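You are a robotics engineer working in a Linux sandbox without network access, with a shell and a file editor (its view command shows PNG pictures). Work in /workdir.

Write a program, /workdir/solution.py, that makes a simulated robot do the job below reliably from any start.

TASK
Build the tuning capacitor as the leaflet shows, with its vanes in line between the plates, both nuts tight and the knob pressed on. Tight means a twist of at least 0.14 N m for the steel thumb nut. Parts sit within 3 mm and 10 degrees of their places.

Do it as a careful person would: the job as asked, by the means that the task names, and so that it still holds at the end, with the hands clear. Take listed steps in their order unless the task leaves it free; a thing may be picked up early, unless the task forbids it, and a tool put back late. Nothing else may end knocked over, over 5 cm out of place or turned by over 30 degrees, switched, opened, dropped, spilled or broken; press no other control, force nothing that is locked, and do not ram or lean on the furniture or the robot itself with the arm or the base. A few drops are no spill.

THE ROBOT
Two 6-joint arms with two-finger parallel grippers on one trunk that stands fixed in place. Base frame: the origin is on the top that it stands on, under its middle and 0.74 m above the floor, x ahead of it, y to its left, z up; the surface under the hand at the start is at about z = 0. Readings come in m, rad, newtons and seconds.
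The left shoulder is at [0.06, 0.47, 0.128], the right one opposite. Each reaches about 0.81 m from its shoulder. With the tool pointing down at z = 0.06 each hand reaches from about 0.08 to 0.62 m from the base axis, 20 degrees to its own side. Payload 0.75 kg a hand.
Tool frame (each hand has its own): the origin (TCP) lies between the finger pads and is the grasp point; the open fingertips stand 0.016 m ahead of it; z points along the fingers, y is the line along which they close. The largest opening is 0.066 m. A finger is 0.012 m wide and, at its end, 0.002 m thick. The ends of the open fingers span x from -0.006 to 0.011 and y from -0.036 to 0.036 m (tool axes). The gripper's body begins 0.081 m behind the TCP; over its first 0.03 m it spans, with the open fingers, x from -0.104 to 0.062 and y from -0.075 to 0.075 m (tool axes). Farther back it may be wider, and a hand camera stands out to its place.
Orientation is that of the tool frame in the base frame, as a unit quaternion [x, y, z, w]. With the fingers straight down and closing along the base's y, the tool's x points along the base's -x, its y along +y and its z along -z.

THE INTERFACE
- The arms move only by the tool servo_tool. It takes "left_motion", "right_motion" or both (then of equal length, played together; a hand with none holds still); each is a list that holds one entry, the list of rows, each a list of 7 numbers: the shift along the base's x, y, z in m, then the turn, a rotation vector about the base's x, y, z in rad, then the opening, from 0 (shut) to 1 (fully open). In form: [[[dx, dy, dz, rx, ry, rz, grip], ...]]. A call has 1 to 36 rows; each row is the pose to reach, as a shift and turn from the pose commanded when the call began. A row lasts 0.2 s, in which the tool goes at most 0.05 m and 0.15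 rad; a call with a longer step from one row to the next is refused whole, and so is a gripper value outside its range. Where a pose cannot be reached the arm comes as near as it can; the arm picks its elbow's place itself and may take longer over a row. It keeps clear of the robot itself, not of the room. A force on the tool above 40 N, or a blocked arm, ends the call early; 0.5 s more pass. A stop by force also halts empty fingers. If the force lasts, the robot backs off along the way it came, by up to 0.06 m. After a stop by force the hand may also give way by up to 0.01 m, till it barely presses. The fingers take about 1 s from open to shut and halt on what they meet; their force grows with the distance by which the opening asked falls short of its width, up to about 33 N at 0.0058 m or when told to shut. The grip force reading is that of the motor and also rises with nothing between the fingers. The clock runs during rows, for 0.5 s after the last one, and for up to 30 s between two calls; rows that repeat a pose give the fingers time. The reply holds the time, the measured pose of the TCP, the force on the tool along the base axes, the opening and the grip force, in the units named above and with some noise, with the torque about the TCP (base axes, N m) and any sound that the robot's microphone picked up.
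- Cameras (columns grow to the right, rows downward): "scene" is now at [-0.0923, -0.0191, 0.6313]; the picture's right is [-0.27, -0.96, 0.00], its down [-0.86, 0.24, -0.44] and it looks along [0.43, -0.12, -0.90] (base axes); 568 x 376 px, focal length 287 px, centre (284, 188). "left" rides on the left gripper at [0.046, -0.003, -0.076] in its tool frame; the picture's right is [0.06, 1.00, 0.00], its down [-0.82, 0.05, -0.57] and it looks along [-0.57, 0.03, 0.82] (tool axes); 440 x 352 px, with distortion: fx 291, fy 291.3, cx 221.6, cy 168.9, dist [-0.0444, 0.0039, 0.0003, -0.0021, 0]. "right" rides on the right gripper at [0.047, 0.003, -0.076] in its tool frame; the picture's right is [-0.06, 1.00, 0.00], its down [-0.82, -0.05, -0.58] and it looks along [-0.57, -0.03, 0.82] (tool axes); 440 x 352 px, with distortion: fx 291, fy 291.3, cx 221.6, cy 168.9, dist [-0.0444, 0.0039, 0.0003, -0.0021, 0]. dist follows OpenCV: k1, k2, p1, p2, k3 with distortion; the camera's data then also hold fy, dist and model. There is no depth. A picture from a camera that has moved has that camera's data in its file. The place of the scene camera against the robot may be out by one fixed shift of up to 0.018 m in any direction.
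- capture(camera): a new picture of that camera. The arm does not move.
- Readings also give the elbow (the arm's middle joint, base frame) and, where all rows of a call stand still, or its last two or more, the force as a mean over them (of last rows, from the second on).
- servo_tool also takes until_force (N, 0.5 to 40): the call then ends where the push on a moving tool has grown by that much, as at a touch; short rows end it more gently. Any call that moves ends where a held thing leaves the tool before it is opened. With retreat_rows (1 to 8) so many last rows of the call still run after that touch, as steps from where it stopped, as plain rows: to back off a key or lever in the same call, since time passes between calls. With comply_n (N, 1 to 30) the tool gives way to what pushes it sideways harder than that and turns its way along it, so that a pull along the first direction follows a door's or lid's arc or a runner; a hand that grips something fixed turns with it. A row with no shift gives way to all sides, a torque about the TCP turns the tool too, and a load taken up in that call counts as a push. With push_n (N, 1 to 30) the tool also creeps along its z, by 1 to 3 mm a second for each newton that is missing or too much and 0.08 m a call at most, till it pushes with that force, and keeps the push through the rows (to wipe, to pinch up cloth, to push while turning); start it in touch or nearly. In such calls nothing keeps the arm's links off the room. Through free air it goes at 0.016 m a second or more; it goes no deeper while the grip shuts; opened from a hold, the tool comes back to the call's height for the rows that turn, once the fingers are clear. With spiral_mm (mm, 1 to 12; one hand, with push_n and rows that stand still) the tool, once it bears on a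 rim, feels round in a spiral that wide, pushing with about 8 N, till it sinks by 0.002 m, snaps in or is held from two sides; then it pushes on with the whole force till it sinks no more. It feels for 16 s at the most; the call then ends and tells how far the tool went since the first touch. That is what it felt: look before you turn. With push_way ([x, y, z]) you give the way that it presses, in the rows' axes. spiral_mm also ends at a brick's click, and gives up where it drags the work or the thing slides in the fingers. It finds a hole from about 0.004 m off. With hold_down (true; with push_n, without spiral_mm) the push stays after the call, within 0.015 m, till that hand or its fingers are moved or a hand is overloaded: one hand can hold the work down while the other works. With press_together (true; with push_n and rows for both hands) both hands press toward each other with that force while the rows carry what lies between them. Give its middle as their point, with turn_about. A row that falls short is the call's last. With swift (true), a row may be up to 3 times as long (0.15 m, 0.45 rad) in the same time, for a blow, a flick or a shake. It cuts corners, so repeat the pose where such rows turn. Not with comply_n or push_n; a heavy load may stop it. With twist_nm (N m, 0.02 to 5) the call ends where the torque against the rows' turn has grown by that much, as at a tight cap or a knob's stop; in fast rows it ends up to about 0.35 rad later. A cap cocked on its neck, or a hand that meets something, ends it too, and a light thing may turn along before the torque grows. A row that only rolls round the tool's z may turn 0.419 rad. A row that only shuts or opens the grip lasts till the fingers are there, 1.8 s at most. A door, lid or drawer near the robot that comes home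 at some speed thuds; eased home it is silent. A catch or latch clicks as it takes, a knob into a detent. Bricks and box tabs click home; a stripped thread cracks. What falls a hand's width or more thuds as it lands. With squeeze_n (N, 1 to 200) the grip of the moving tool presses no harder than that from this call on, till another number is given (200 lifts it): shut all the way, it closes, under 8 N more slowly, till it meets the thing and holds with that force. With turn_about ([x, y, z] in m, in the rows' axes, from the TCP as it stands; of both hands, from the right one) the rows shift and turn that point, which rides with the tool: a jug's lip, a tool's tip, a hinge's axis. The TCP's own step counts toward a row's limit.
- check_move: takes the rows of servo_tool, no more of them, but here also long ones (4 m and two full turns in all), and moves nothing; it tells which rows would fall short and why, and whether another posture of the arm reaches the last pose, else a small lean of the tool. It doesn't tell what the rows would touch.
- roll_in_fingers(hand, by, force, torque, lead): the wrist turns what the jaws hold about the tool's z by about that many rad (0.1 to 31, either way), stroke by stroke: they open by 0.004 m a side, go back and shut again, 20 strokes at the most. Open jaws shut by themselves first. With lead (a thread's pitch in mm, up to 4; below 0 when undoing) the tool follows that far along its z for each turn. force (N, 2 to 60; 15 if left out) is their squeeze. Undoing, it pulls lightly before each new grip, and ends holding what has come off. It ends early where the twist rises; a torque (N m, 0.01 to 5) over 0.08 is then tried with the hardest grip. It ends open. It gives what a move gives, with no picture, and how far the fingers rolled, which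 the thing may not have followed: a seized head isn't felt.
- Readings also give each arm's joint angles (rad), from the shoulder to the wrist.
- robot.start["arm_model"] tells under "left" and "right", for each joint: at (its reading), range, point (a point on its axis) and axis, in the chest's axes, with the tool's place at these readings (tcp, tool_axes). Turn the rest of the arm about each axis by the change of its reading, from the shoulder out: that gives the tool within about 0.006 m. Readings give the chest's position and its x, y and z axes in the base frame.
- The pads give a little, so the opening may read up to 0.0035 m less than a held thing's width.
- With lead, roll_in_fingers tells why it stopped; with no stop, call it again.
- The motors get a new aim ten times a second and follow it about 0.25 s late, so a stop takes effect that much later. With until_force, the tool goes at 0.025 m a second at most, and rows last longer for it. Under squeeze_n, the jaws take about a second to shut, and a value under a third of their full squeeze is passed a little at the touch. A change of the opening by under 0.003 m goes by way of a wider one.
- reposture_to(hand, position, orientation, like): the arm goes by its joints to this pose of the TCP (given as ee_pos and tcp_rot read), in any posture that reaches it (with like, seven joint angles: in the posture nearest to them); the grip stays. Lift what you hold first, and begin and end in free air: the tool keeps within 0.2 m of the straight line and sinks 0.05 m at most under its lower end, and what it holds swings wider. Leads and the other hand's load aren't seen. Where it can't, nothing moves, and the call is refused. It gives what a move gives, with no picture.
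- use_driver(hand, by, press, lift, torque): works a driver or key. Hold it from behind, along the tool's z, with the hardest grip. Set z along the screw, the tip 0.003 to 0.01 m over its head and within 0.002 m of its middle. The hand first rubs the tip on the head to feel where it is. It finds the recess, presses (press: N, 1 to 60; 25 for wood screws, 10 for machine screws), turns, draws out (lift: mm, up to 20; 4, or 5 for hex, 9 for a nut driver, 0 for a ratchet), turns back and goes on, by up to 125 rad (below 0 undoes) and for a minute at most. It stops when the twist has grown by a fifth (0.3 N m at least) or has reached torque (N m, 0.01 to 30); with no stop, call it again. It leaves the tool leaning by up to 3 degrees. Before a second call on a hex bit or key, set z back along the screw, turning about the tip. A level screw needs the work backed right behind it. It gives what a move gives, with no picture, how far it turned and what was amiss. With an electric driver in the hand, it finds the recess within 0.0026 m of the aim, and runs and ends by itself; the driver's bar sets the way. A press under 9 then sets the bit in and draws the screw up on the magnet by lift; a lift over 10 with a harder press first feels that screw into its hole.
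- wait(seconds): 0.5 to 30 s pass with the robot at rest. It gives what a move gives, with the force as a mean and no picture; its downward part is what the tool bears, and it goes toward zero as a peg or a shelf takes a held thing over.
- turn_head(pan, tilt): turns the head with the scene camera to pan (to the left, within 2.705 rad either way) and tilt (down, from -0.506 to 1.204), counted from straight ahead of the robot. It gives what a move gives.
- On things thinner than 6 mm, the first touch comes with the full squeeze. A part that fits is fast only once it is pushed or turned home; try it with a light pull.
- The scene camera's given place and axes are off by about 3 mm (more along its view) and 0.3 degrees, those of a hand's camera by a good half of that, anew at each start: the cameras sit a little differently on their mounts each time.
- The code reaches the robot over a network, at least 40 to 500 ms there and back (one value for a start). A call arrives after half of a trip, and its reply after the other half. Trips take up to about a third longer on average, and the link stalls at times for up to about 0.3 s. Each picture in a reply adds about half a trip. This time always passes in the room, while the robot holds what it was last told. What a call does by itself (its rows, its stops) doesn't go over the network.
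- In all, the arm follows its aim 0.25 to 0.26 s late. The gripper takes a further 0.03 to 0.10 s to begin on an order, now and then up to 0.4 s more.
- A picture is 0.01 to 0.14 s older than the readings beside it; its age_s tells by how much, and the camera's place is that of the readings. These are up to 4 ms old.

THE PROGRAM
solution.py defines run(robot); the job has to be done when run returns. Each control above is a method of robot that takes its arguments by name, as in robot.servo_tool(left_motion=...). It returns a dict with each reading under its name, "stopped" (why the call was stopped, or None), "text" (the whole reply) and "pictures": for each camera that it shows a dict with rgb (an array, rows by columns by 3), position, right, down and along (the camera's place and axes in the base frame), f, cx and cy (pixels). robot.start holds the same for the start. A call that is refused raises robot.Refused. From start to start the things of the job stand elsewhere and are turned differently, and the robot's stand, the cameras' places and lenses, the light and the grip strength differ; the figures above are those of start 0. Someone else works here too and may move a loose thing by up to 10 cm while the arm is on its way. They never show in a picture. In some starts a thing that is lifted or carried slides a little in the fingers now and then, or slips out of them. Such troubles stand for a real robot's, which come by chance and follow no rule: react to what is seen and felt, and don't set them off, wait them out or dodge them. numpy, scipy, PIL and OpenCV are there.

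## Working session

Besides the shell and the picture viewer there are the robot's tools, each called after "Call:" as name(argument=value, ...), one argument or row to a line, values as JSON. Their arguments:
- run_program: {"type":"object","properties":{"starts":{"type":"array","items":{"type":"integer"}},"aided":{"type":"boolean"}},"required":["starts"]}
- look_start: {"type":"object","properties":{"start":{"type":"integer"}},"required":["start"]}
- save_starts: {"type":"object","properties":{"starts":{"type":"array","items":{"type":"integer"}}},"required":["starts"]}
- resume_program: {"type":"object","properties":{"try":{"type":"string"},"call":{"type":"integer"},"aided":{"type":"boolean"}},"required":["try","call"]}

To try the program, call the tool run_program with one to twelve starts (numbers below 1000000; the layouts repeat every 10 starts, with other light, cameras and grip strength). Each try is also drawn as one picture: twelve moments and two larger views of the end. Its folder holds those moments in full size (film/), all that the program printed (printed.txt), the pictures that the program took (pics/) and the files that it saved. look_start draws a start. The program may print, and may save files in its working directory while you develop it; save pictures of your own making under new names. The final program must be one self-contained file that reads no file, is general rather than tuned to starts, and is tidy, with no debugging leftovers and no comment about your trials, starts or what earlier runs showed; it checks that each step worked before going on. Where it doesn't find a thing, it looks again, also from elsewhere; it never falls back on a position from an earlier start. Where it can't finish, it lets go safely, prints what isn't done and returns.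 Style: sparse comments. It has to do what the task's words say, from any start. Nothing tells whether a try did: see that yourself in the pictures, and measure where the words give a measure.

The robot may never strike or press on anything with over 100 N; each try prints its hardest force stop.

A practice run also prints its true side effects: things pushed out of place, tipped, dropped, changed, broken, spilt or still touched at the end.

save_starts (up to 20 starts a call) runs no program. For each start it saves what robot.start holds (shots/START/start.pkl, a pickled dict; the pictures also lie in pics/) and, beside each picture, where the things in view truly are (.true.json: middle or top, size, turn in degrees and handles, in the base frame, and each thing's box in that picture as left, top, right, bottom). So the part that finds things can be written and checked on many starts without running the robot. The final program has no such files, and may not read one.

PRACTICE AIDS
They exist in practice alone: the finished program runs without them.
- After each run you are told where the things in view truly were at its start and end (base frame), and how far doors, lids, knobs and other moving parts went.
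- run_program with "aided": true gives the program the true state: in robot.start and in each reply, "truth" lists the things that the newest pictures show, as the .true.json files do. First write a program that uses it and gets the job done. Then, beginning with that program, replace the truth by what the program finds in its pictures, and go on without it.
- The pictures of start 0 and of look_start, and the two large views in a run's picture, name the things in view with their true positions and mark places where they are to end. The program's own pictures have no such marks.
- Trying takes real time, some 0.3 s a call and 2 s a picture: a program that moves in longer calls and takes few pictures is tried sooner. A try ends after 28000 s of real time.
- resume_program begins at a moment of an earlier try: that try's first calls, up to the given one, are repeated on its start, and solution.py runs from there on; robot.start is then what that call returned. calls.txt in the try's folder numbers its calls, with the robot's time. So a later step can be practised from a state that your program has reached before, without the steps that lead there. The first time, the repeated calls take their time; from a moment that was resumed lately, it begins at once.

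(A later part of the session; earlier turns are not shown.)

```bash
cd /workdir && ls && ls src dev && wc -l src/* && cat dev/build.py && cat dev/dry.py
```

```text
dev
pics
runs
shots
solution.py
src
start0
dev:
an1.py
an10.py
an11.py
an12.py
an13.py
an2.pkl
an2.py
an3.py
an4.py
an5.py
an6.py
an7.py
an8.py
an9.py
base0.py
build.py
drop.py
dry.py
events.py
exp1.py
exp2.py
exp3.py
exp4.py
exp5.py
exp6.py
exp7.py
exp_nut.py
full.py
geo1.py
geo2.pkl
geo2.py
geo3.py
geo4.py
heldcrops.py
heldseq.py
hooks.py
kin0.py
lib.py
mkres.py
mkset.py
mont.py
probe_body.py
setlib.py
shaft0.py
shaft1.py
show.py
state.py
t_all.py
t_full.py
t_nut.py
t_shaft.py
tools.py
vis0.py

src:
10_math.py
20_vision.py
30_arm.py
40_parts.py
50_world.py
60_skills.py
70_build.py
   103 src/10_math.py
   355 src/20_vision.py
   319 src/30_arm.py
   191 src/40_parts.py
   491 src/50_world.py
   343 src/60_skills.py
   286 src/70_build.py
  2088 total
import sys,glob
src=''.join(open(f).read() for f in sorted(glob.glob('/workdir/src/*.py')))
open('/workdir/dev/lib.py','w').write(src)
open('/workdir/solution.py','w').write(src+''.join('\n\n'+open(f).read() for f in sys.argv[1:]))
# planning-only dry run: ideal arms, vision answers from truth
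exec(open('/workdir/dev/tools.py').read())
import json,time
N=int(sys.argv[1]); st=pickle.load(open('shots/%d/start.pkl'%N,'rb'))
things=json.load(open('shots/%d/pics/000_scene.true.json'%N))['things']
class R:
    start=st
    class Refused(Exception): pass
    def capture(s,camera): return st
    def turn_head(s,**k): pass
TIME=[0]; WORST=[0]
def follow(self,path,grip=None,rest=0,contact=False,**o):
    if grip is not None: self.width=grip
    self.push=5
    for q in path: WORST[0]=max(WORST[0],self.swing(q))
    if len(path): self.q=self.aim=path[-1]
    TIME[0]+=0.2*(len(path)+rest+1)+0.9
    return True
Arm.follow=follow; Arm.can=lambda s,p:True
def jaws(self,w,**o):
    self.width=w if w else CUR[0].width-1.5e-3; TIME[0]+=2
Arm.jaws=jaws
def look(self):
    v=View(st['pictures'][self.side]); v.arm,v.width,v.q=self,self.width,self.q; v.T=self.camera(); v.img[:]=100; TIME[0]+=.6
    for hull in Fingers(self.width).hulls(): v.hide(act(self.hand,hull),3)
    return v
Arm.look=look
def roll(self,angle,*a,**k):
    stop='twist_nm' in k and np.random.rand()<.3; self.q=self.q+[0,0,0,0,0,angle*self.chain.handed*(.5 if stop else 1)]; self.twist=.05 if 'twist_nm' in k else .4; return not stop
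Arm.roll=roll; Arm.bear=lambda s,f:True
h=Builder(R()); CUR=[None]
rgb,f,c,dist,T,foot,board=pickle.load(open('/tmp/plans.pkl','rb'))[N]
h.calibration=Calibration(h.arms,foot)
v=View(dict(rgb=rgb,f=f[0],fy=f[1],cx=c[0]+.5,cy=c[1]+.5,dist=dist,right=T[:3,0],down=T[:3,1],along=T[:3,2],position=T[:3,3])); h.plan_view=v; h.first_view=v
h.board=board; h.find_leaflet(v); h.survey(v); off=shift(*(foot[:2,3]-[.191,-.064]))
search=lambda view,model,prior,cov,*a,**k: Fit(prior,cov,.9,60,0)
fit=search
Calibration.update=lambda self,view,model,**k: (search(view,model,inv(view.T)@self.foot,np.eye(6)),True)[1]
C=spread(1,1,1,1); L=h.items
things+=json.load(open('shots/%d/pics/000_scene.true.json'%(N+10)))['things']
for t in things:
    if 'sleeve' in t['name']:
        x,y,z=t['centre']; T=off@shift(x,y,.009*(z>.012))@spin(t['yaw']*DEG+np.pi/2)
        i=min((i for i in L if i.kind.upright is SLEEVE),key=lambda i:apart(i.T,T))
        if apart(i.T,T)<.02:
            i.T=T
            if t['tilt']>45: i.kind=LYING_SLEEVE
for i in L:
    if i.kind in (PLATE,END_PLATE): i.T=shift(*i.T[:2,3],.019)@spin(yaw_of(i.T))
h.items=L; h.homes=[Item(i.kind,i.T) for i in L]
_ap=Handler.approach
def ap(self,arm,item,grip):
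    Finder.sighted=lambda s,v,k,c,r:[item]
    return _ap(self,arm,item,grip)
Handler.approach=ap
Finder.survey=lambda s,v=None: print('   SURVEY')
Finder.seek=lambda s,k,p: print('   SEEK')
_g=Handler.grasp
def g(self,arm,item,grip):
    T=item.T@grip; print('   grasp',arm.side,item.kind.name,item.T[:3,3]*1e3,'lean',round(lean_of(T)/DEG),'q',arm.joints(T),'clear %.1f'%(1e3*self.room(item).clearance(T,self.opening(item.kind)))); return _g(self,arm,item,grip)
Handler.grasp=g
_sd=Handler.set_down
def sd(self,arm,tool): print('   set down',tool[:3,3]*1e3,arm.joints(tool)); _sd(self,arm,tool)
Handler.set_down=sd
_h=Builder.hover
def hv(self,arm,seat):
    r=_h(self,arm,seat); T=self.holding_at(arm,*r); print('   put end %.1f'%(r[1]*1e3),'q',arm.joints(T),'clear %.1f'%(1e3*self.room().clearance(T,seat.kind.width+.006))); return r
Builder.hover=hv
for a in h.arms: a.reply=st
ANG=iter([.1,.03,.01,0,0,0,0]); Builder.vane_angle=lambda s,v:(fit(v,VANE.model,np.eye(4),C),next(ANG))[1]
if os.environ.get('HOOKS'):
    os.chdir('/tmp')
    exec(open('/workdir/dev/hooks.py').read()); _keep(v,None)
    checkpoint(h); s0=DEV['states'][0]; s0['plan_rec']=DEV['views'][0]; restore(R(),pickle.loads(pickle.dumps(s0)))
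for a in h.arms: h.park(a)
WORST[0]=0
if len(sys.argv)>2: h.todo=eval(sys.argv[2])
while h.todo:
    seat=h.todo[0]; CUR[0]=seat.kind; t=time.time(); t0=TIME[0]
    arm=h.install(seat); print(seat.kind.name,'cpu %.1f sim %d'%(time.time()-t,TIME[0]-t0))
    h.todo.pop(0)
h.line_up(arm,seat); h.withdraw(); print('DONE sim',TIME[0],'worst swing',WORST[0])
```

```bash
cd /workdir && cp -r src /tmp/src_024 && python3 dev/build.py && (timeout 300 python3 dev/dry.py 3 2>&1 | tail -30)
```

```text
   grasp left upturned nut [340.69  38.95   9.  ] lean -35 q [ 1.19  0.47  1.74 -0.79  0.7  -1.65] clear 1.2
   set down [340.69  46.3   30.63] [ 0.77  0.44  1.93  1.45  0.59 -2.02]
   SURVEY
   grasp right lying nut [340.69  35.45   9.  ] lean -35 q [0.94 0.58 1.52 0.63 0.62 2.07] clear 5.4
   set down [340.69  29.81  29.08] [ 0.89  0.58  1.68  1.32  0.52 -1.77]
   SURVEY
   grasp left upturned nut [340.69  38.95   9.  ] lean -35 q [ 1.19  0.47  1.74 -0.79  0.7  -1.65] clear 1.2
   set down [340.69  46.3   30.63] [ 0.77  0.44  1.93  1.45  0.59 -2.02]
   SURVEY
   grasp right lying nut [340.69  35.45   9.  ] lean -35 q [0.94 0.58 1.52 0.63 0.62 2.07] clear 5.4
   set down [340.69  29.81  29.08] [ 0.89  0.58  1.68  1.32  0.52 -1.77]
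   SURVEY
   grasp left upturned nut [340.69  38.95   9.  ] lean -35 q [ 1.19  0.47  1.74 -0.79  0.7  -1.65] clear 1.2
   set down [340.69  46.3   30.63] [ 0.77  0.44  1.93  1.45  0.59 -2.02]
   SURVEY
   grasp right lying nut [340.69  35.45   9.  ] lean -35 q [0.94 0.58 1.52 0.63 0.62 2.07] clear 5.4
   set down [340.69  29.81  29.08] [ 0.89  0.58  1.68  1.32  0.52 -1.77]
   SURVEY
   grasp left upturned nut [340.69  38.95   9.  ] lean -35 q [ 1.19  0.47  1.74 -0.79  0.7  -1.65] clear 1.2
   set down [340.69  46.3   30.63] [ 0.77  0.44  1.93  1.45  0.59 -2.02]
   SURVEY
   grasp right lying nut [340.69  35.45   9.  ] lean -35 q [0.94 0.58 1.52 0.63 0.62 2.07] clear 5.4
   set down [340.69  29.81  29.08] [ 0.89  0.58  1.68  1.32  0.52 -1.77]
   SURVEY
Traceback (most recent call last):
  File "/workdir/dev/dry.py", line 80, in <module>
    arm=h.install(seat); print(seat.kind.name,'cpu %.1f sim %d'%(time.time()-t,TIME[0]-t0))
  File "<string>", line 2006, in install
  File "<string>", line 1802, in pick
Stuck: no nut could be picked up
```

```bash
cd /workdir && cat src/10_math.py src/20_vision.py
```

```text
"""Builds the tuning capacitor: shaft, plates, vanes, sleeves, end plate, nuts and knob."""
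from functools import lru_cache
from itertools import islice

import cv2
import numpy as np
from scipy.optimize import differential_evolution
from scipy.spatial import ConvexHull
from scipy.spatial.transform import Rotation

MM = 1e-3
DEG = np.pi / 180


class Trouble(Exception):
    """A step went wrong and may be tried again."""


class Stuck(Exception):
    """The job cannot go on."""


def unit(v):
    return v / np.maximum(np.linalg.norm(v, axis=-1, keepdims=True), 1e-12)


def wrap(angle, period=2 * np.pi):
    return (angle + period / 2) % period - period / 2


def turn(vector):
    return cv2.Rodrigues(np.array(vector, float))[0]


def pose(R=np.eye(3), t=(0, 0, 0)):
    T = np.eye(4)
    T[:3, :3], T[:3, 3] = R, t
    return T


def shift(x=0.0, y=0.0, z=0.0):
    return pose(t=(x, y, z))


def spin(yaw):
    return pose(turn([0, 0, yaw]))


def pitch(angle):
    return pose(turn([0, angle, 0]))


def inv(T):
    return pose(T[:3, :3].T, -T[:3, :3].T @ T[:3, 3])


def act(T, points):
    return np.asarray(points) @ T[:3, :3].T + T[:3, 3]


def exp6(x):
    return pose(turn(x[3:]), x[:3])


def log6(T):
    return np.r_[T[:3, 3], Rotation.from_matrix(T[:3, :3]).as_rotvec()]


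def gap(A, B):
    """Shift and turn, in the base's axes, that lead from pose A to pose B."""
    return np.r_[B[:3, 3] - A[:3, 3], Rotation.from_matrix(B[:3, :3] @ A[:3, :3].T).as_rotvec()]


def yaw_of(T):
    return np.arctan2(T[1, 0], T[0, 0])


def tilt_of(T):
    return np.arccos(np.clip(T[2, 2], -1, 1))


def spread(xy, z, tilt, yaw):
    """Covariance of a pose in its own axes, from deviations in mm and degrees."""
    xy, tilt = np.broadcast_to(xy, 2), np.broadcast_to(tilt, 2)
    return np.diag(np.r_[xy * MM, z * MM, tilt * DEG, yaw * DEG] ** 2)


def adjoint(T):
    """Takes a small motion from a frame's own axes into those in which the frame has this pose."""
    R = T[:3, :3]
    return np.block([[R, np.cross(T[:3, 3], R.T).T], [np.zeros((3, 3)), R]])


def apart(A, B):
    return np.linalg.norm(A[:2, 3] - B[:2, 3])


DOWN = pitch(np.pi)


def pointing_down(x, y, z, yaw=0.0, lean=0.0):
    """A tool pose whose camera looks along the yaw."""
    return shift(x, y, z) @ spin(yaw) @ pitch(-lean) @ DOWN


# ---------------------------------------------------------------- pictures and edge models

GREY = np.float32([0.33, 0.34, 0.33])


def contrast(D):
    grey = D @ GREY
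    return np.sqrt(grey ** 2 + 3 * ((D - grey[..., None]) ** 2).sum(-1))


class View:
    """A picture with its lens, its camera's pose and a mask of what the robot does not hide."""

    def __init__(self, picture):
        self.rgb = np.ascontiguousarray(picture['rgb'])
        self.img = cv2.GaussianBlur(self.rgb.astype(np.float32), (0, 0), 0.6)
        self.h, self.w = self.rgb.shape[:2]
        self.f = np.array([picture['f'], picture.get('fy', picture['f'])])
        self.c = np.array([picture['cx'], picture['cy']]) - 0.5
        self.dist = np.array(picture.get('dist', np.zeros(5)), float)
        axes = np.c_[picture['right'], picture['down'], picture['along']]
        self.T = pose(Rotation.from_matrix(axes).as_matrix(), picture['position'])
        self.free = np.ones((self.h, self.w), np.uint8)
        self.balance = np.ones(3, np.float32)
        self.maps = None

    def px(self, P):
        z = np.maximum(P[..., 2], 1e-3)
        x, y = np.clip(P[..., 0] / z, -2, 2), np.clip(P[..., 1] / z, -2, 2)
        k1, k2, p1, p2, k3 = self.dist
        r = x * x + y * y
        bent = [x * k + 2 * p1 * x * y + p2 * (r + 2 * x * x), y * k + p1 * (r + 2 * y * y) + 2 * p2 * x * y]
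        return np.stack(bent, -1) * self.f + self.c

    def rays(self, uv):
        K = np.array([[self.f[0], 0, self.c[0]], [0, self.f[1], self.c[1]], [0, 0, 1]])
        n = cv2.undistortPoints(np.array(uv, float).reshape(-1, 1, 2), K, self.dist)[:, 0]
        return np.c_[n, np.ones(len(n))]

    def project(self, points):
        return self.px(act(inv(self.T), points))

    def on_level(self, uv, z):
        d = self.rays(uv) @ self.T[:3, :3].T
        return self.T[:3, 3] + d * ((z - self.T[2, 3]) / np.minimum(d[:, 2:], -1e-3))

    def sample(self, uv):
        uv = uv.astype(np.float32)
        return cv2.remap(self.img, uv[..., 0], uv[..., 1], cv2.INTER_CUBIC, borderMode=cv2.BORDER_REPLICATE)

    def sees(self, uv):
        u, v = np.rint(uv[..., 0]).astype(int), np.rint(uv[..., 1]).astype(int)
        inside = (u > 1) & (u < self.w - 2) & (v > 1) & (v < self.h - 2)
        return inside & (self.free[v.clip(0, self.h - 1), u.clip(0, self.w - 1)] > 0)

    def hide(self, points, margin):
        """Masks the hull of these points (camera axes)."""
        hull = cv2.convexHull(np.rint(self.px(points)).astype(np.int32))
        cv2.fillConvexPoly(self.free, hull, 0)
        cv2.polylines(self.free, [hull], True, 0, 2 * margin + 1)
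        self.maps = None

    def hide_solids(self, solids, margin):
        for solid, T in solids:
            corners = act(inv(self.T) @ T, solid.corners())
            if corners[:, 2].min() > 0.01:
                self.hide(corners, margin)

    def edge_maps(self):
        if self.maps is None:
            gx, gy = (cv2.Sobel(self.img, cv2.CV_32F, *k, scale=0.125) for k in ((1, 0), (0, 1)))
            slope = [contrast(gx * np.float32(np.cos(a)) + gy * np.float32(np.sin(a)))
                     for a in np.arange(8) * np.pi / 8]
            self.maps = []
            for k in range(8):
                m = (slope[k] - slope[k - 4]).clip(0)
                m = np.where(self.free > 0, m / (m + 5), 0.2).astype(np.float32)
                self.maps.append(np.pad(cv2.GaussianBlur(m, (0, 0), 1.0), 80, constant_values=0.2))
        return self.maps


def ring(x, y, r, n):
    a = (np.arange(n) + 0.5) * 2 * np.pi / n
    return np.c_[x + r * np.cos(a), y + r * np.sin(a)]


def box(a, b, x=0.0, y=0.0):
    return [(x - a, y - b), (x + a, y - b), (x + a, y + b), (x - a, y + b)]


class Solid:
    """An upright convex prism (outline, anticlockwise) or cylinder (x, y, r), sizes in mm.

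    use names the edges to look for: far top rim, crease of the top, base, sides, holes.
    """

    def __init__(self, shape, z0, z1, holes=(), use='tcbsh', step=2.5):
        self.shape = np.array(shape, float) * MM
        self.z0, self.z1, self.use, self.step = z0 * MM, z1 * MM, use, step * MM
        self.round = self.shape.ndim == 1
        self.poly = ring(*self.shape, 16) if self.round else self.shape
        self.out = unit((np.roll(self.poly, -1, 0) - self.poly)[:, ::-1] * [1, -1])
        self.rim = self.trace(self.shape)
        self.holes = [self.trace(np.array(h, float) * MM) for h in holes]
        self.normals = np.vstack([np.c_[self.out, np.zeros(len(self.out))], [0, 0, 1], [0, 0, -1]])
        self.offsets = np.r_[(self.out * self.poly).sum(1), self.z1, -self.z0]
        rim = self.rim[0][::2] if self.round else np.vstack([self.rim[0], self.poly])
        levels = np.linspace(self.z1, self.z0, int((self.z1 - self.z0) / 0.008) + 1)
        self.cloud = np.vstack([np.c_[rim, np.full(len(rim), z)] for z in levels])

    def trace(self, shape):
        if shape.ndim == 1:
            p = ring(*shape, int(max(16, 2 * np.pi * shape[2] / self.step)))
            return p, unit(p - shape[:2])
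        points, normals = [], []
        for a, b in zip(shape, np.roll(shape, -1, 0)):
            n = int(max(1, np.linalg.norm(b - a) / self.step + 0.37))
            points.append(a + (b - a) * ((np.arange(n) + 0.5) / n)[:, None])
            normals.append(np.tile(unit((b - a)[::-1] * [1, -1]), (n, 1)))
        return np.vstack(points), np.vstack(normals)

    def edges(self, eye):
        """Rows of point, tangent and whether that edge shows from the eye."""
        def level(p, n, z, on):
            return np.c_[p, np.full(len(p), z), -n[:, 1], n[:, 0], np.zeros(len(p)), on & np.ones(len(p), bool)]
        p, n = self.rim
        near = ((eye[:2] - p) * n).sum(1) > 0
        top, base = eye[2] > self.z1, eye[2] < self.z0
        rows = [level(p, n, self.z1, np.where(near, ('c' if top else 't') in self.use, top and 't' in self.use)),
                level(p, n, self.z0, (near | base) & ('b' in self.use))]
        rows += [level(p, n, self.z1, top and 'h' in self.use) for p, n in self.holes]
        if self.round:
            d = eye[:2] - self.shape[:2]
            a = np.arctan2(d[1], d[0]) + np.array([-1, 1]) * np.arccos(min(1, self.shape[2] / np.linalg.norm(d)))
            sides, on = self.shape[:2] + self.shape[2] * np.c_[np.cos(a), np.sin(a)], np.ones(2, bool)
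        else:
            facing = ((eye[:2] - self.poly) * self.out).sum(1) > 0
            sides, on = self.poly, facing != np.roll(facing, 1)
        k = int((self.z1 - self.z0) / self.step + 0.37)
        for z in self.z0 + (self.z1 - self.z0) * (np.arange(k) + 0.5) / max(k, 1):
            rows.append(np.c_[sides, np.tile([z, 0, 0, 1], (len(sides), 1)), on & ('s' in self.use)])
        return np.vstack(rows)

    def hides(self, P, eye, grow):
        a, b = P @ self.normals.T - self.offsets - grow, (eye - P) @ self.normals.T
        t = -a / np.where(np.abs(b) < 1e-12, 1e-12, b)
        return np.where(b < 0, t, 0).max(1).clip(0.005) < np.where(b >= 0, t, 1).min(1)

    def corners(self):
        return np.vstack([np.c_[self.poly, np.full(len(self.poly), z)] for z in (self.z0, self.z1)])


class Model:
    """Solids, each with its pose in the model's frame; blockers only hide edges."""

    def __init__(self, solids, blockers=()):
        self.solids = [s if isinstance(s, tuple) else (s, np.eye(4)) for s in solids]
        self.blockers = list(blockers)

    def at(self, T):
        return [(s, T @ own) for s, own in self.solids]

    def behind(self, blockers, T=np.eye(4)):
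        """The model with further blockers, given in a frame in which it has this pose."""
        return Model(self.solids, self.blockers + [(s, inv(T) @ own) for s, own in blockers])

    def edges(self, eye):
        rows, owner = [], []
        for i, (s, T) in enumerate(self.solids):
            e = s.edges(act(inv(T), eye))
            rows.append(np.c_[act(T, e[:, :3]), e[:, 3:6] @ T[:3, :3].T, e[:, 6]])
            owner += [i] * len(e)
        E, owner = np.vstack(rows), np.array(owner)
        for i, (s, T) in enumerate(self.solids + self.blockers):
            test = np.flatnonzero((E[:, 6] > 0) & (owner != i))
            back = inv(T)
            grow = 0.25 * MM if i < len(self.solids) else 1.2 * MM
            E[test[s.hides(act(back, E[test, :3]), act(back, eye), grow)], 6] = 0
        return E

    def corners(self):
        return np.vstack([act(T, s.corners()) for s, T in self.solids])


def shown_edges(model, T):
    E = model.edges(inv(T)[:3, 3])
    return E[E[:, 6] > 0]


def across(view, T, E):
    """Pixels of edge points and the unit normals there; T takes the model into the camera's axes."""
    P = act(T, E[:, :3])
    uv = view.px(P)
    along = unit(view.px(P + 1e-4 * E[:, 3:6] @ T[:3, :3].T) - uv)
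    return uv, along[:, ::-1] * [1, -1], view.sees(uv) & (P[:, 2] > 0.02)


def find_edges(view, uv, normal, reach):
    steps = np.arange(-reach - 1.5, reach + 1.51, 0.5)
    line = uv[:, None] + steps[None, :, None] * normal[:, None]
    colours = sum(view.sample(line + k * normal[:, None, ::-1] * [1, -1]) for k in (-1, 0, 1)) / 3
    M, steps = contrast(colours[:, 2:] - colours[:, :-2]), steps[1:-1]
    peak = np.zeros_like(M, bool)
    peak[:, 1:-1] = (M[:, 1:-1] >= M[:, :-2]) & (M[:, 1:-1] > M[:, 2:])
    merit = np.where(peak, np.sqrt(M) * np.exp(-0.5 * (steps / reach) ** 2), 0)
    i, k = merit.argmax(1).clip(1, len(steps) - 2), np.arange(len(uv))
    a, b, c = M[k, i - 1], M[k, i], M[k, i + 1]
    found = uv + (steps[i] + (0.25 * (a - c) / np.minimum(a - 2 * b + c, -1e-6)).clip(-1, 1))[:, None] * normal
    return found, ((merit[k, i] > 0) & (b > 2.0) & view.sees(found)) * np.minimum(1, b / 8)


class Fit:
    """Pose of a model in the camera's axes, its covariance, and how well the edges agree."""

    def __init__(self, T, cov, score=0.0, count=0, cost=0.0):
        self.T, self.cov, self.score, self.count, self.cost = T, cov, score, count, cost
        self.merit = score * count / (count + 10) - 0.002 * cost


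def fit(view, model, prior, cov, start=None, reaches=(4, 3, 2, 1.5)):
    T = prior if start is None else start
    W = np.linalg.inv(cov)
    nudges = [exp6(d) for d in 1e-5 * np.eye(6)]
    for reach in reaches:
        E = shown_edges(model, T)
        uv, normal, seen = across(view, T, E)
        if seen.sum() < 6:
            return Fit(prior, cov)
        P, normal = E[seen, :3], normal[seen]
        found, weight = find_edges(view, uv[seen], normal, reach)
        J = np.stack([((view.px(act(T @ d, P)) - uv[seen]) * normal).sum(1) / 1e-5 for d in nudges], 1)
        for _ in range(3):
            miss = ((found - view.px(act(T, P))) * normal).sum(1)
            u = weight / (1 + (miss / max(0.35, reach / 4)) ** 2) / (0.3 + len(P) / 400)
            H = (J.T * u) @ J + W
            T = T @ exp6(np.linalg.solve(H, J.T @ (u * miss) - W @ log6(inv(prior) @ T)))
    moved = log6(inv(prior) @ T)
    return Fit(T, np.linalg.inv(H), (weight * (np.abs(miss) < 0.8)).mean(), len(P), moved @ W @ moved)


def slide(view, model, T, reach):
    """The shift in the picture, within reach, that suits the model's edges best, and its merit."""
    E = shown_edges(model, T)
    uv, normal, seen = across(view, T, E)
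    if seen.sum() < 6:
        return uv[:1].reshape(-1, 2).sum(0), np.zeros(2), 0.0
    bins = np.rint(np.arctan2(normal[:, 1], normal[:, 0]) * 8 / np.pi).astype(int) % 8
    maps, total = view.edge_maps(), np.zeros((2 * reach + 1,) * 2, np.float32)
    for (x, y), k in zip(np.rint(uv[seen]).astype(int) + 80, bins[seen]):
        total += maps[k][y - reach:y + reach + 1, x - reach:x + reach + 1]
    y, x = np.unravel_index(total.argmax(), total.shape)
    return np.median(uv[seen], 0), np.array([x - reach, y - reach]), total.max() / (seen.sum() + 5)


def search(view, model, prior, cov, reach, trials=(np.eye(4),), keep=2):
    """Fits a model that may lie some pixels off the prior, or turned as in one of the trials."""
    starts = []
    for trial in trials:
        T = prior @ trial
        middle, step, merit = slide(view, model, T, reach)
        if merit > 0:
            P = act(T, shown_edges(model, T)[:, :3])
            anchor = act(inv(T), P[np.argmin(np.linalg.norm(view.px(P) - middle, axis=1))])
            here = view.px(act(T, anchor))
            J = np.stack([(view.px(act(T @ exp6(d), anchor)) - here) / 1e-5 for d in 1e-5 * np.eye(6)], 1)
            starts.append((merit, T @ exp6(cov @ J.T @ np.linalg.solve(J @ cov @ J.T + 0.1 * np.eye(2), step))))
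    starts = [T for _, T in sorted(starts, key=lambda s: -s[0])[:keep]]
    fits = [fit(view, model, prior, cov, T, (5, 3, 2, 1.5, 1.5)) for T in starts + [prior]]
    return max(fits, key=lambda found: found.merit)


def scan(view, model, yaws, z, centre, size, step):
    """The best places for a model that rests at this height in a square: rows of merit, x, y and yaw."""
    half, rim = int(size / 2 / step) + 1, int(np.linalg.norm(model.corners()[:, :2], axis=1).max() / step) + 2
    axis = np.arange(-half - rim, half + rim + 1) * step
    grid = np.stack(np.meshgrid(axis + centre[0], axis + centre[1], [0.0], indexing='ij'), -1)[:, :, 0]
    maps, pixels, warped = view.edge_maps(), {}, {}
    best, best_yaw = np.zeros((2, 2 * half + 1, 2 * half + 1), np.float32)
    for yaw in yaws:
        T = inv(view.T) @ shift(*centre, z) @ spin(yaw)
        E = shown_edges(model, T)
        E = E[::len(E) // 70 + 1]
        normal = across(view, T, E)[1]
        bins = np.rint(np.arctan2(normal[:, 1], normal[:, 0]) * 8 / np.pi).astype(int) % 8
        total = np.zeros_like(best)
        for (i, j, level), k in zip(np.rint(act(spin(yaw), E[:, :3]) / step).astype(int).tolist(), bins):
            if level not in pixels:
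                pixels[level] = (view.project(grid + [0, 0, z + level * step]) + 80).astype(np.float32)
            if (level, k) not in warped:
                warped[level, k] = cv2.remap(maps[k], pixels[level], None, cv2.INTER_LINEAR, borderValue=0.2)
            total += warped[level, k][rim + i:rim + i + 2 * half + 1, rim + j:rim + j + 2 * half + 1]
        total /= len(E)
        best_yaw[total > best] = yaw
        best = np.maximum(best, total)
    i, j = np.nonzero(best >= cv2.dilate(best, np.ones((9, 9), np.uint8)))
    rows = np.c_[best[i, j], grid[i + rim, j + rim, :2], best_yaw[i, j]]
    return rows[np.argsort(-rows[:, 0])[:3]]


def has_tint(view, colours, tint):
    """Which of a picture's colours have this tint: bounds of the hue and the saturation, and the least value."""
    hue, saturation, value = cv2.split(cv2.cvtColor(colours * view.balance / 255, cv2.COLOR_RGB2HSV))
    return (hue > tint[0]) & (hue < tint[1]) & (saturation > tint[2]) & (saturation < tint[3]) & (value > tint[4])


def blobs(view, tint, z, least, most):
    """Where patches of this tint lie, if they are at height z and their area in square mm suits."""
    mask = cv2.morphologyEx(view.free * has_tint(view, view.img, tint), cv2.MORPH_CLOSE, np.ones((3, 3), np.uint8))
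    if least > 100:
        mask = cv2.morphologyEx(mask, cv2.MORPH_OPEN, np.ones((2, 2), np.uint8))
    count, _, stats, middles = cv2.connectedComponentsWithStats(mask)
    if count < 2:
        return np.zeros((0, 3))
    places = view.on_level(middles[1:], z)
    area = stats[1:, 4] * (act(inv(view.T), places)[:, 2] / view.f[0] / MM) ** 2
    return places[(area > least) & (area < most)]


def stripes(view, T):
    """How much of the shading on top of a sleeve with this pose runs along its x, as it does along a cylinder."""
    patch = np.stack(np.meshgrid(*[np.linspace(-4.5, 4.5, 7)] * 2, [13.0]), -1)[:, :, 0] * MM
    grey = view.sample(view.project(act(T, patch))) @ GREY
    return grey.mean(1).var() / (grey.var() + 1)


def along_stripes(view, T):
    return max((T @ spin(yaw * DEG) for yaw in range(0, 180, 10)), key=lambda T: stripes(view, T))


class Fingers:
    """Three edges of each finger, in the tool's axes."""
    LINES = [((8.2, 1.96, 16), (18.92, 25.29, -37.48), 25, 0.08, 0.9),
             ((4.97, -0.35, 16), (-4.99, 0.17, 16), 8, 0.2, 0.85),
             ((-1.6, -0.16, 16), (-23.8, 6.07, -45), 30, 0.05, 0.9)]
    HULLS = [[(7.6, 0, 16.5), (8.2, 2, 16.2), (-3, 0, 16.8), (19, 25.3, -37.5), (20, 5, -41), (-26, 6.7, -51),
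              (-26, 60, -51), (10, 60, -45)],
             [(22, 6, -43), (22, 60, -43), (0, 7, -66), (0, 60, -66)]]

    def __init__(self, width):
        self.half = np.array([0, width / 2, 0])

    def edges(self, eye):
        rows = []
        for side in ([1, 1, 1], [1, -1, 1]):
            for a, b, n, t0, t1 in self.LINES:
                a, b = np.array(a) * MM, np.array(b) * MM
                P = (a + (b - a) * np.linspace(t0, t1, n)[:, None] + self.half) * side
                rows.append(np.c_[P, np.tile(unit((b - a) * side), (n, 1)), np.ones(n)])
        return np.vstack(rows)

    def hulls(self):
        return [(np.array(h) * MM + self.half) * side for side in ([1, 1, 1], [1, -1, 1]) for h in self.HULLS]
```

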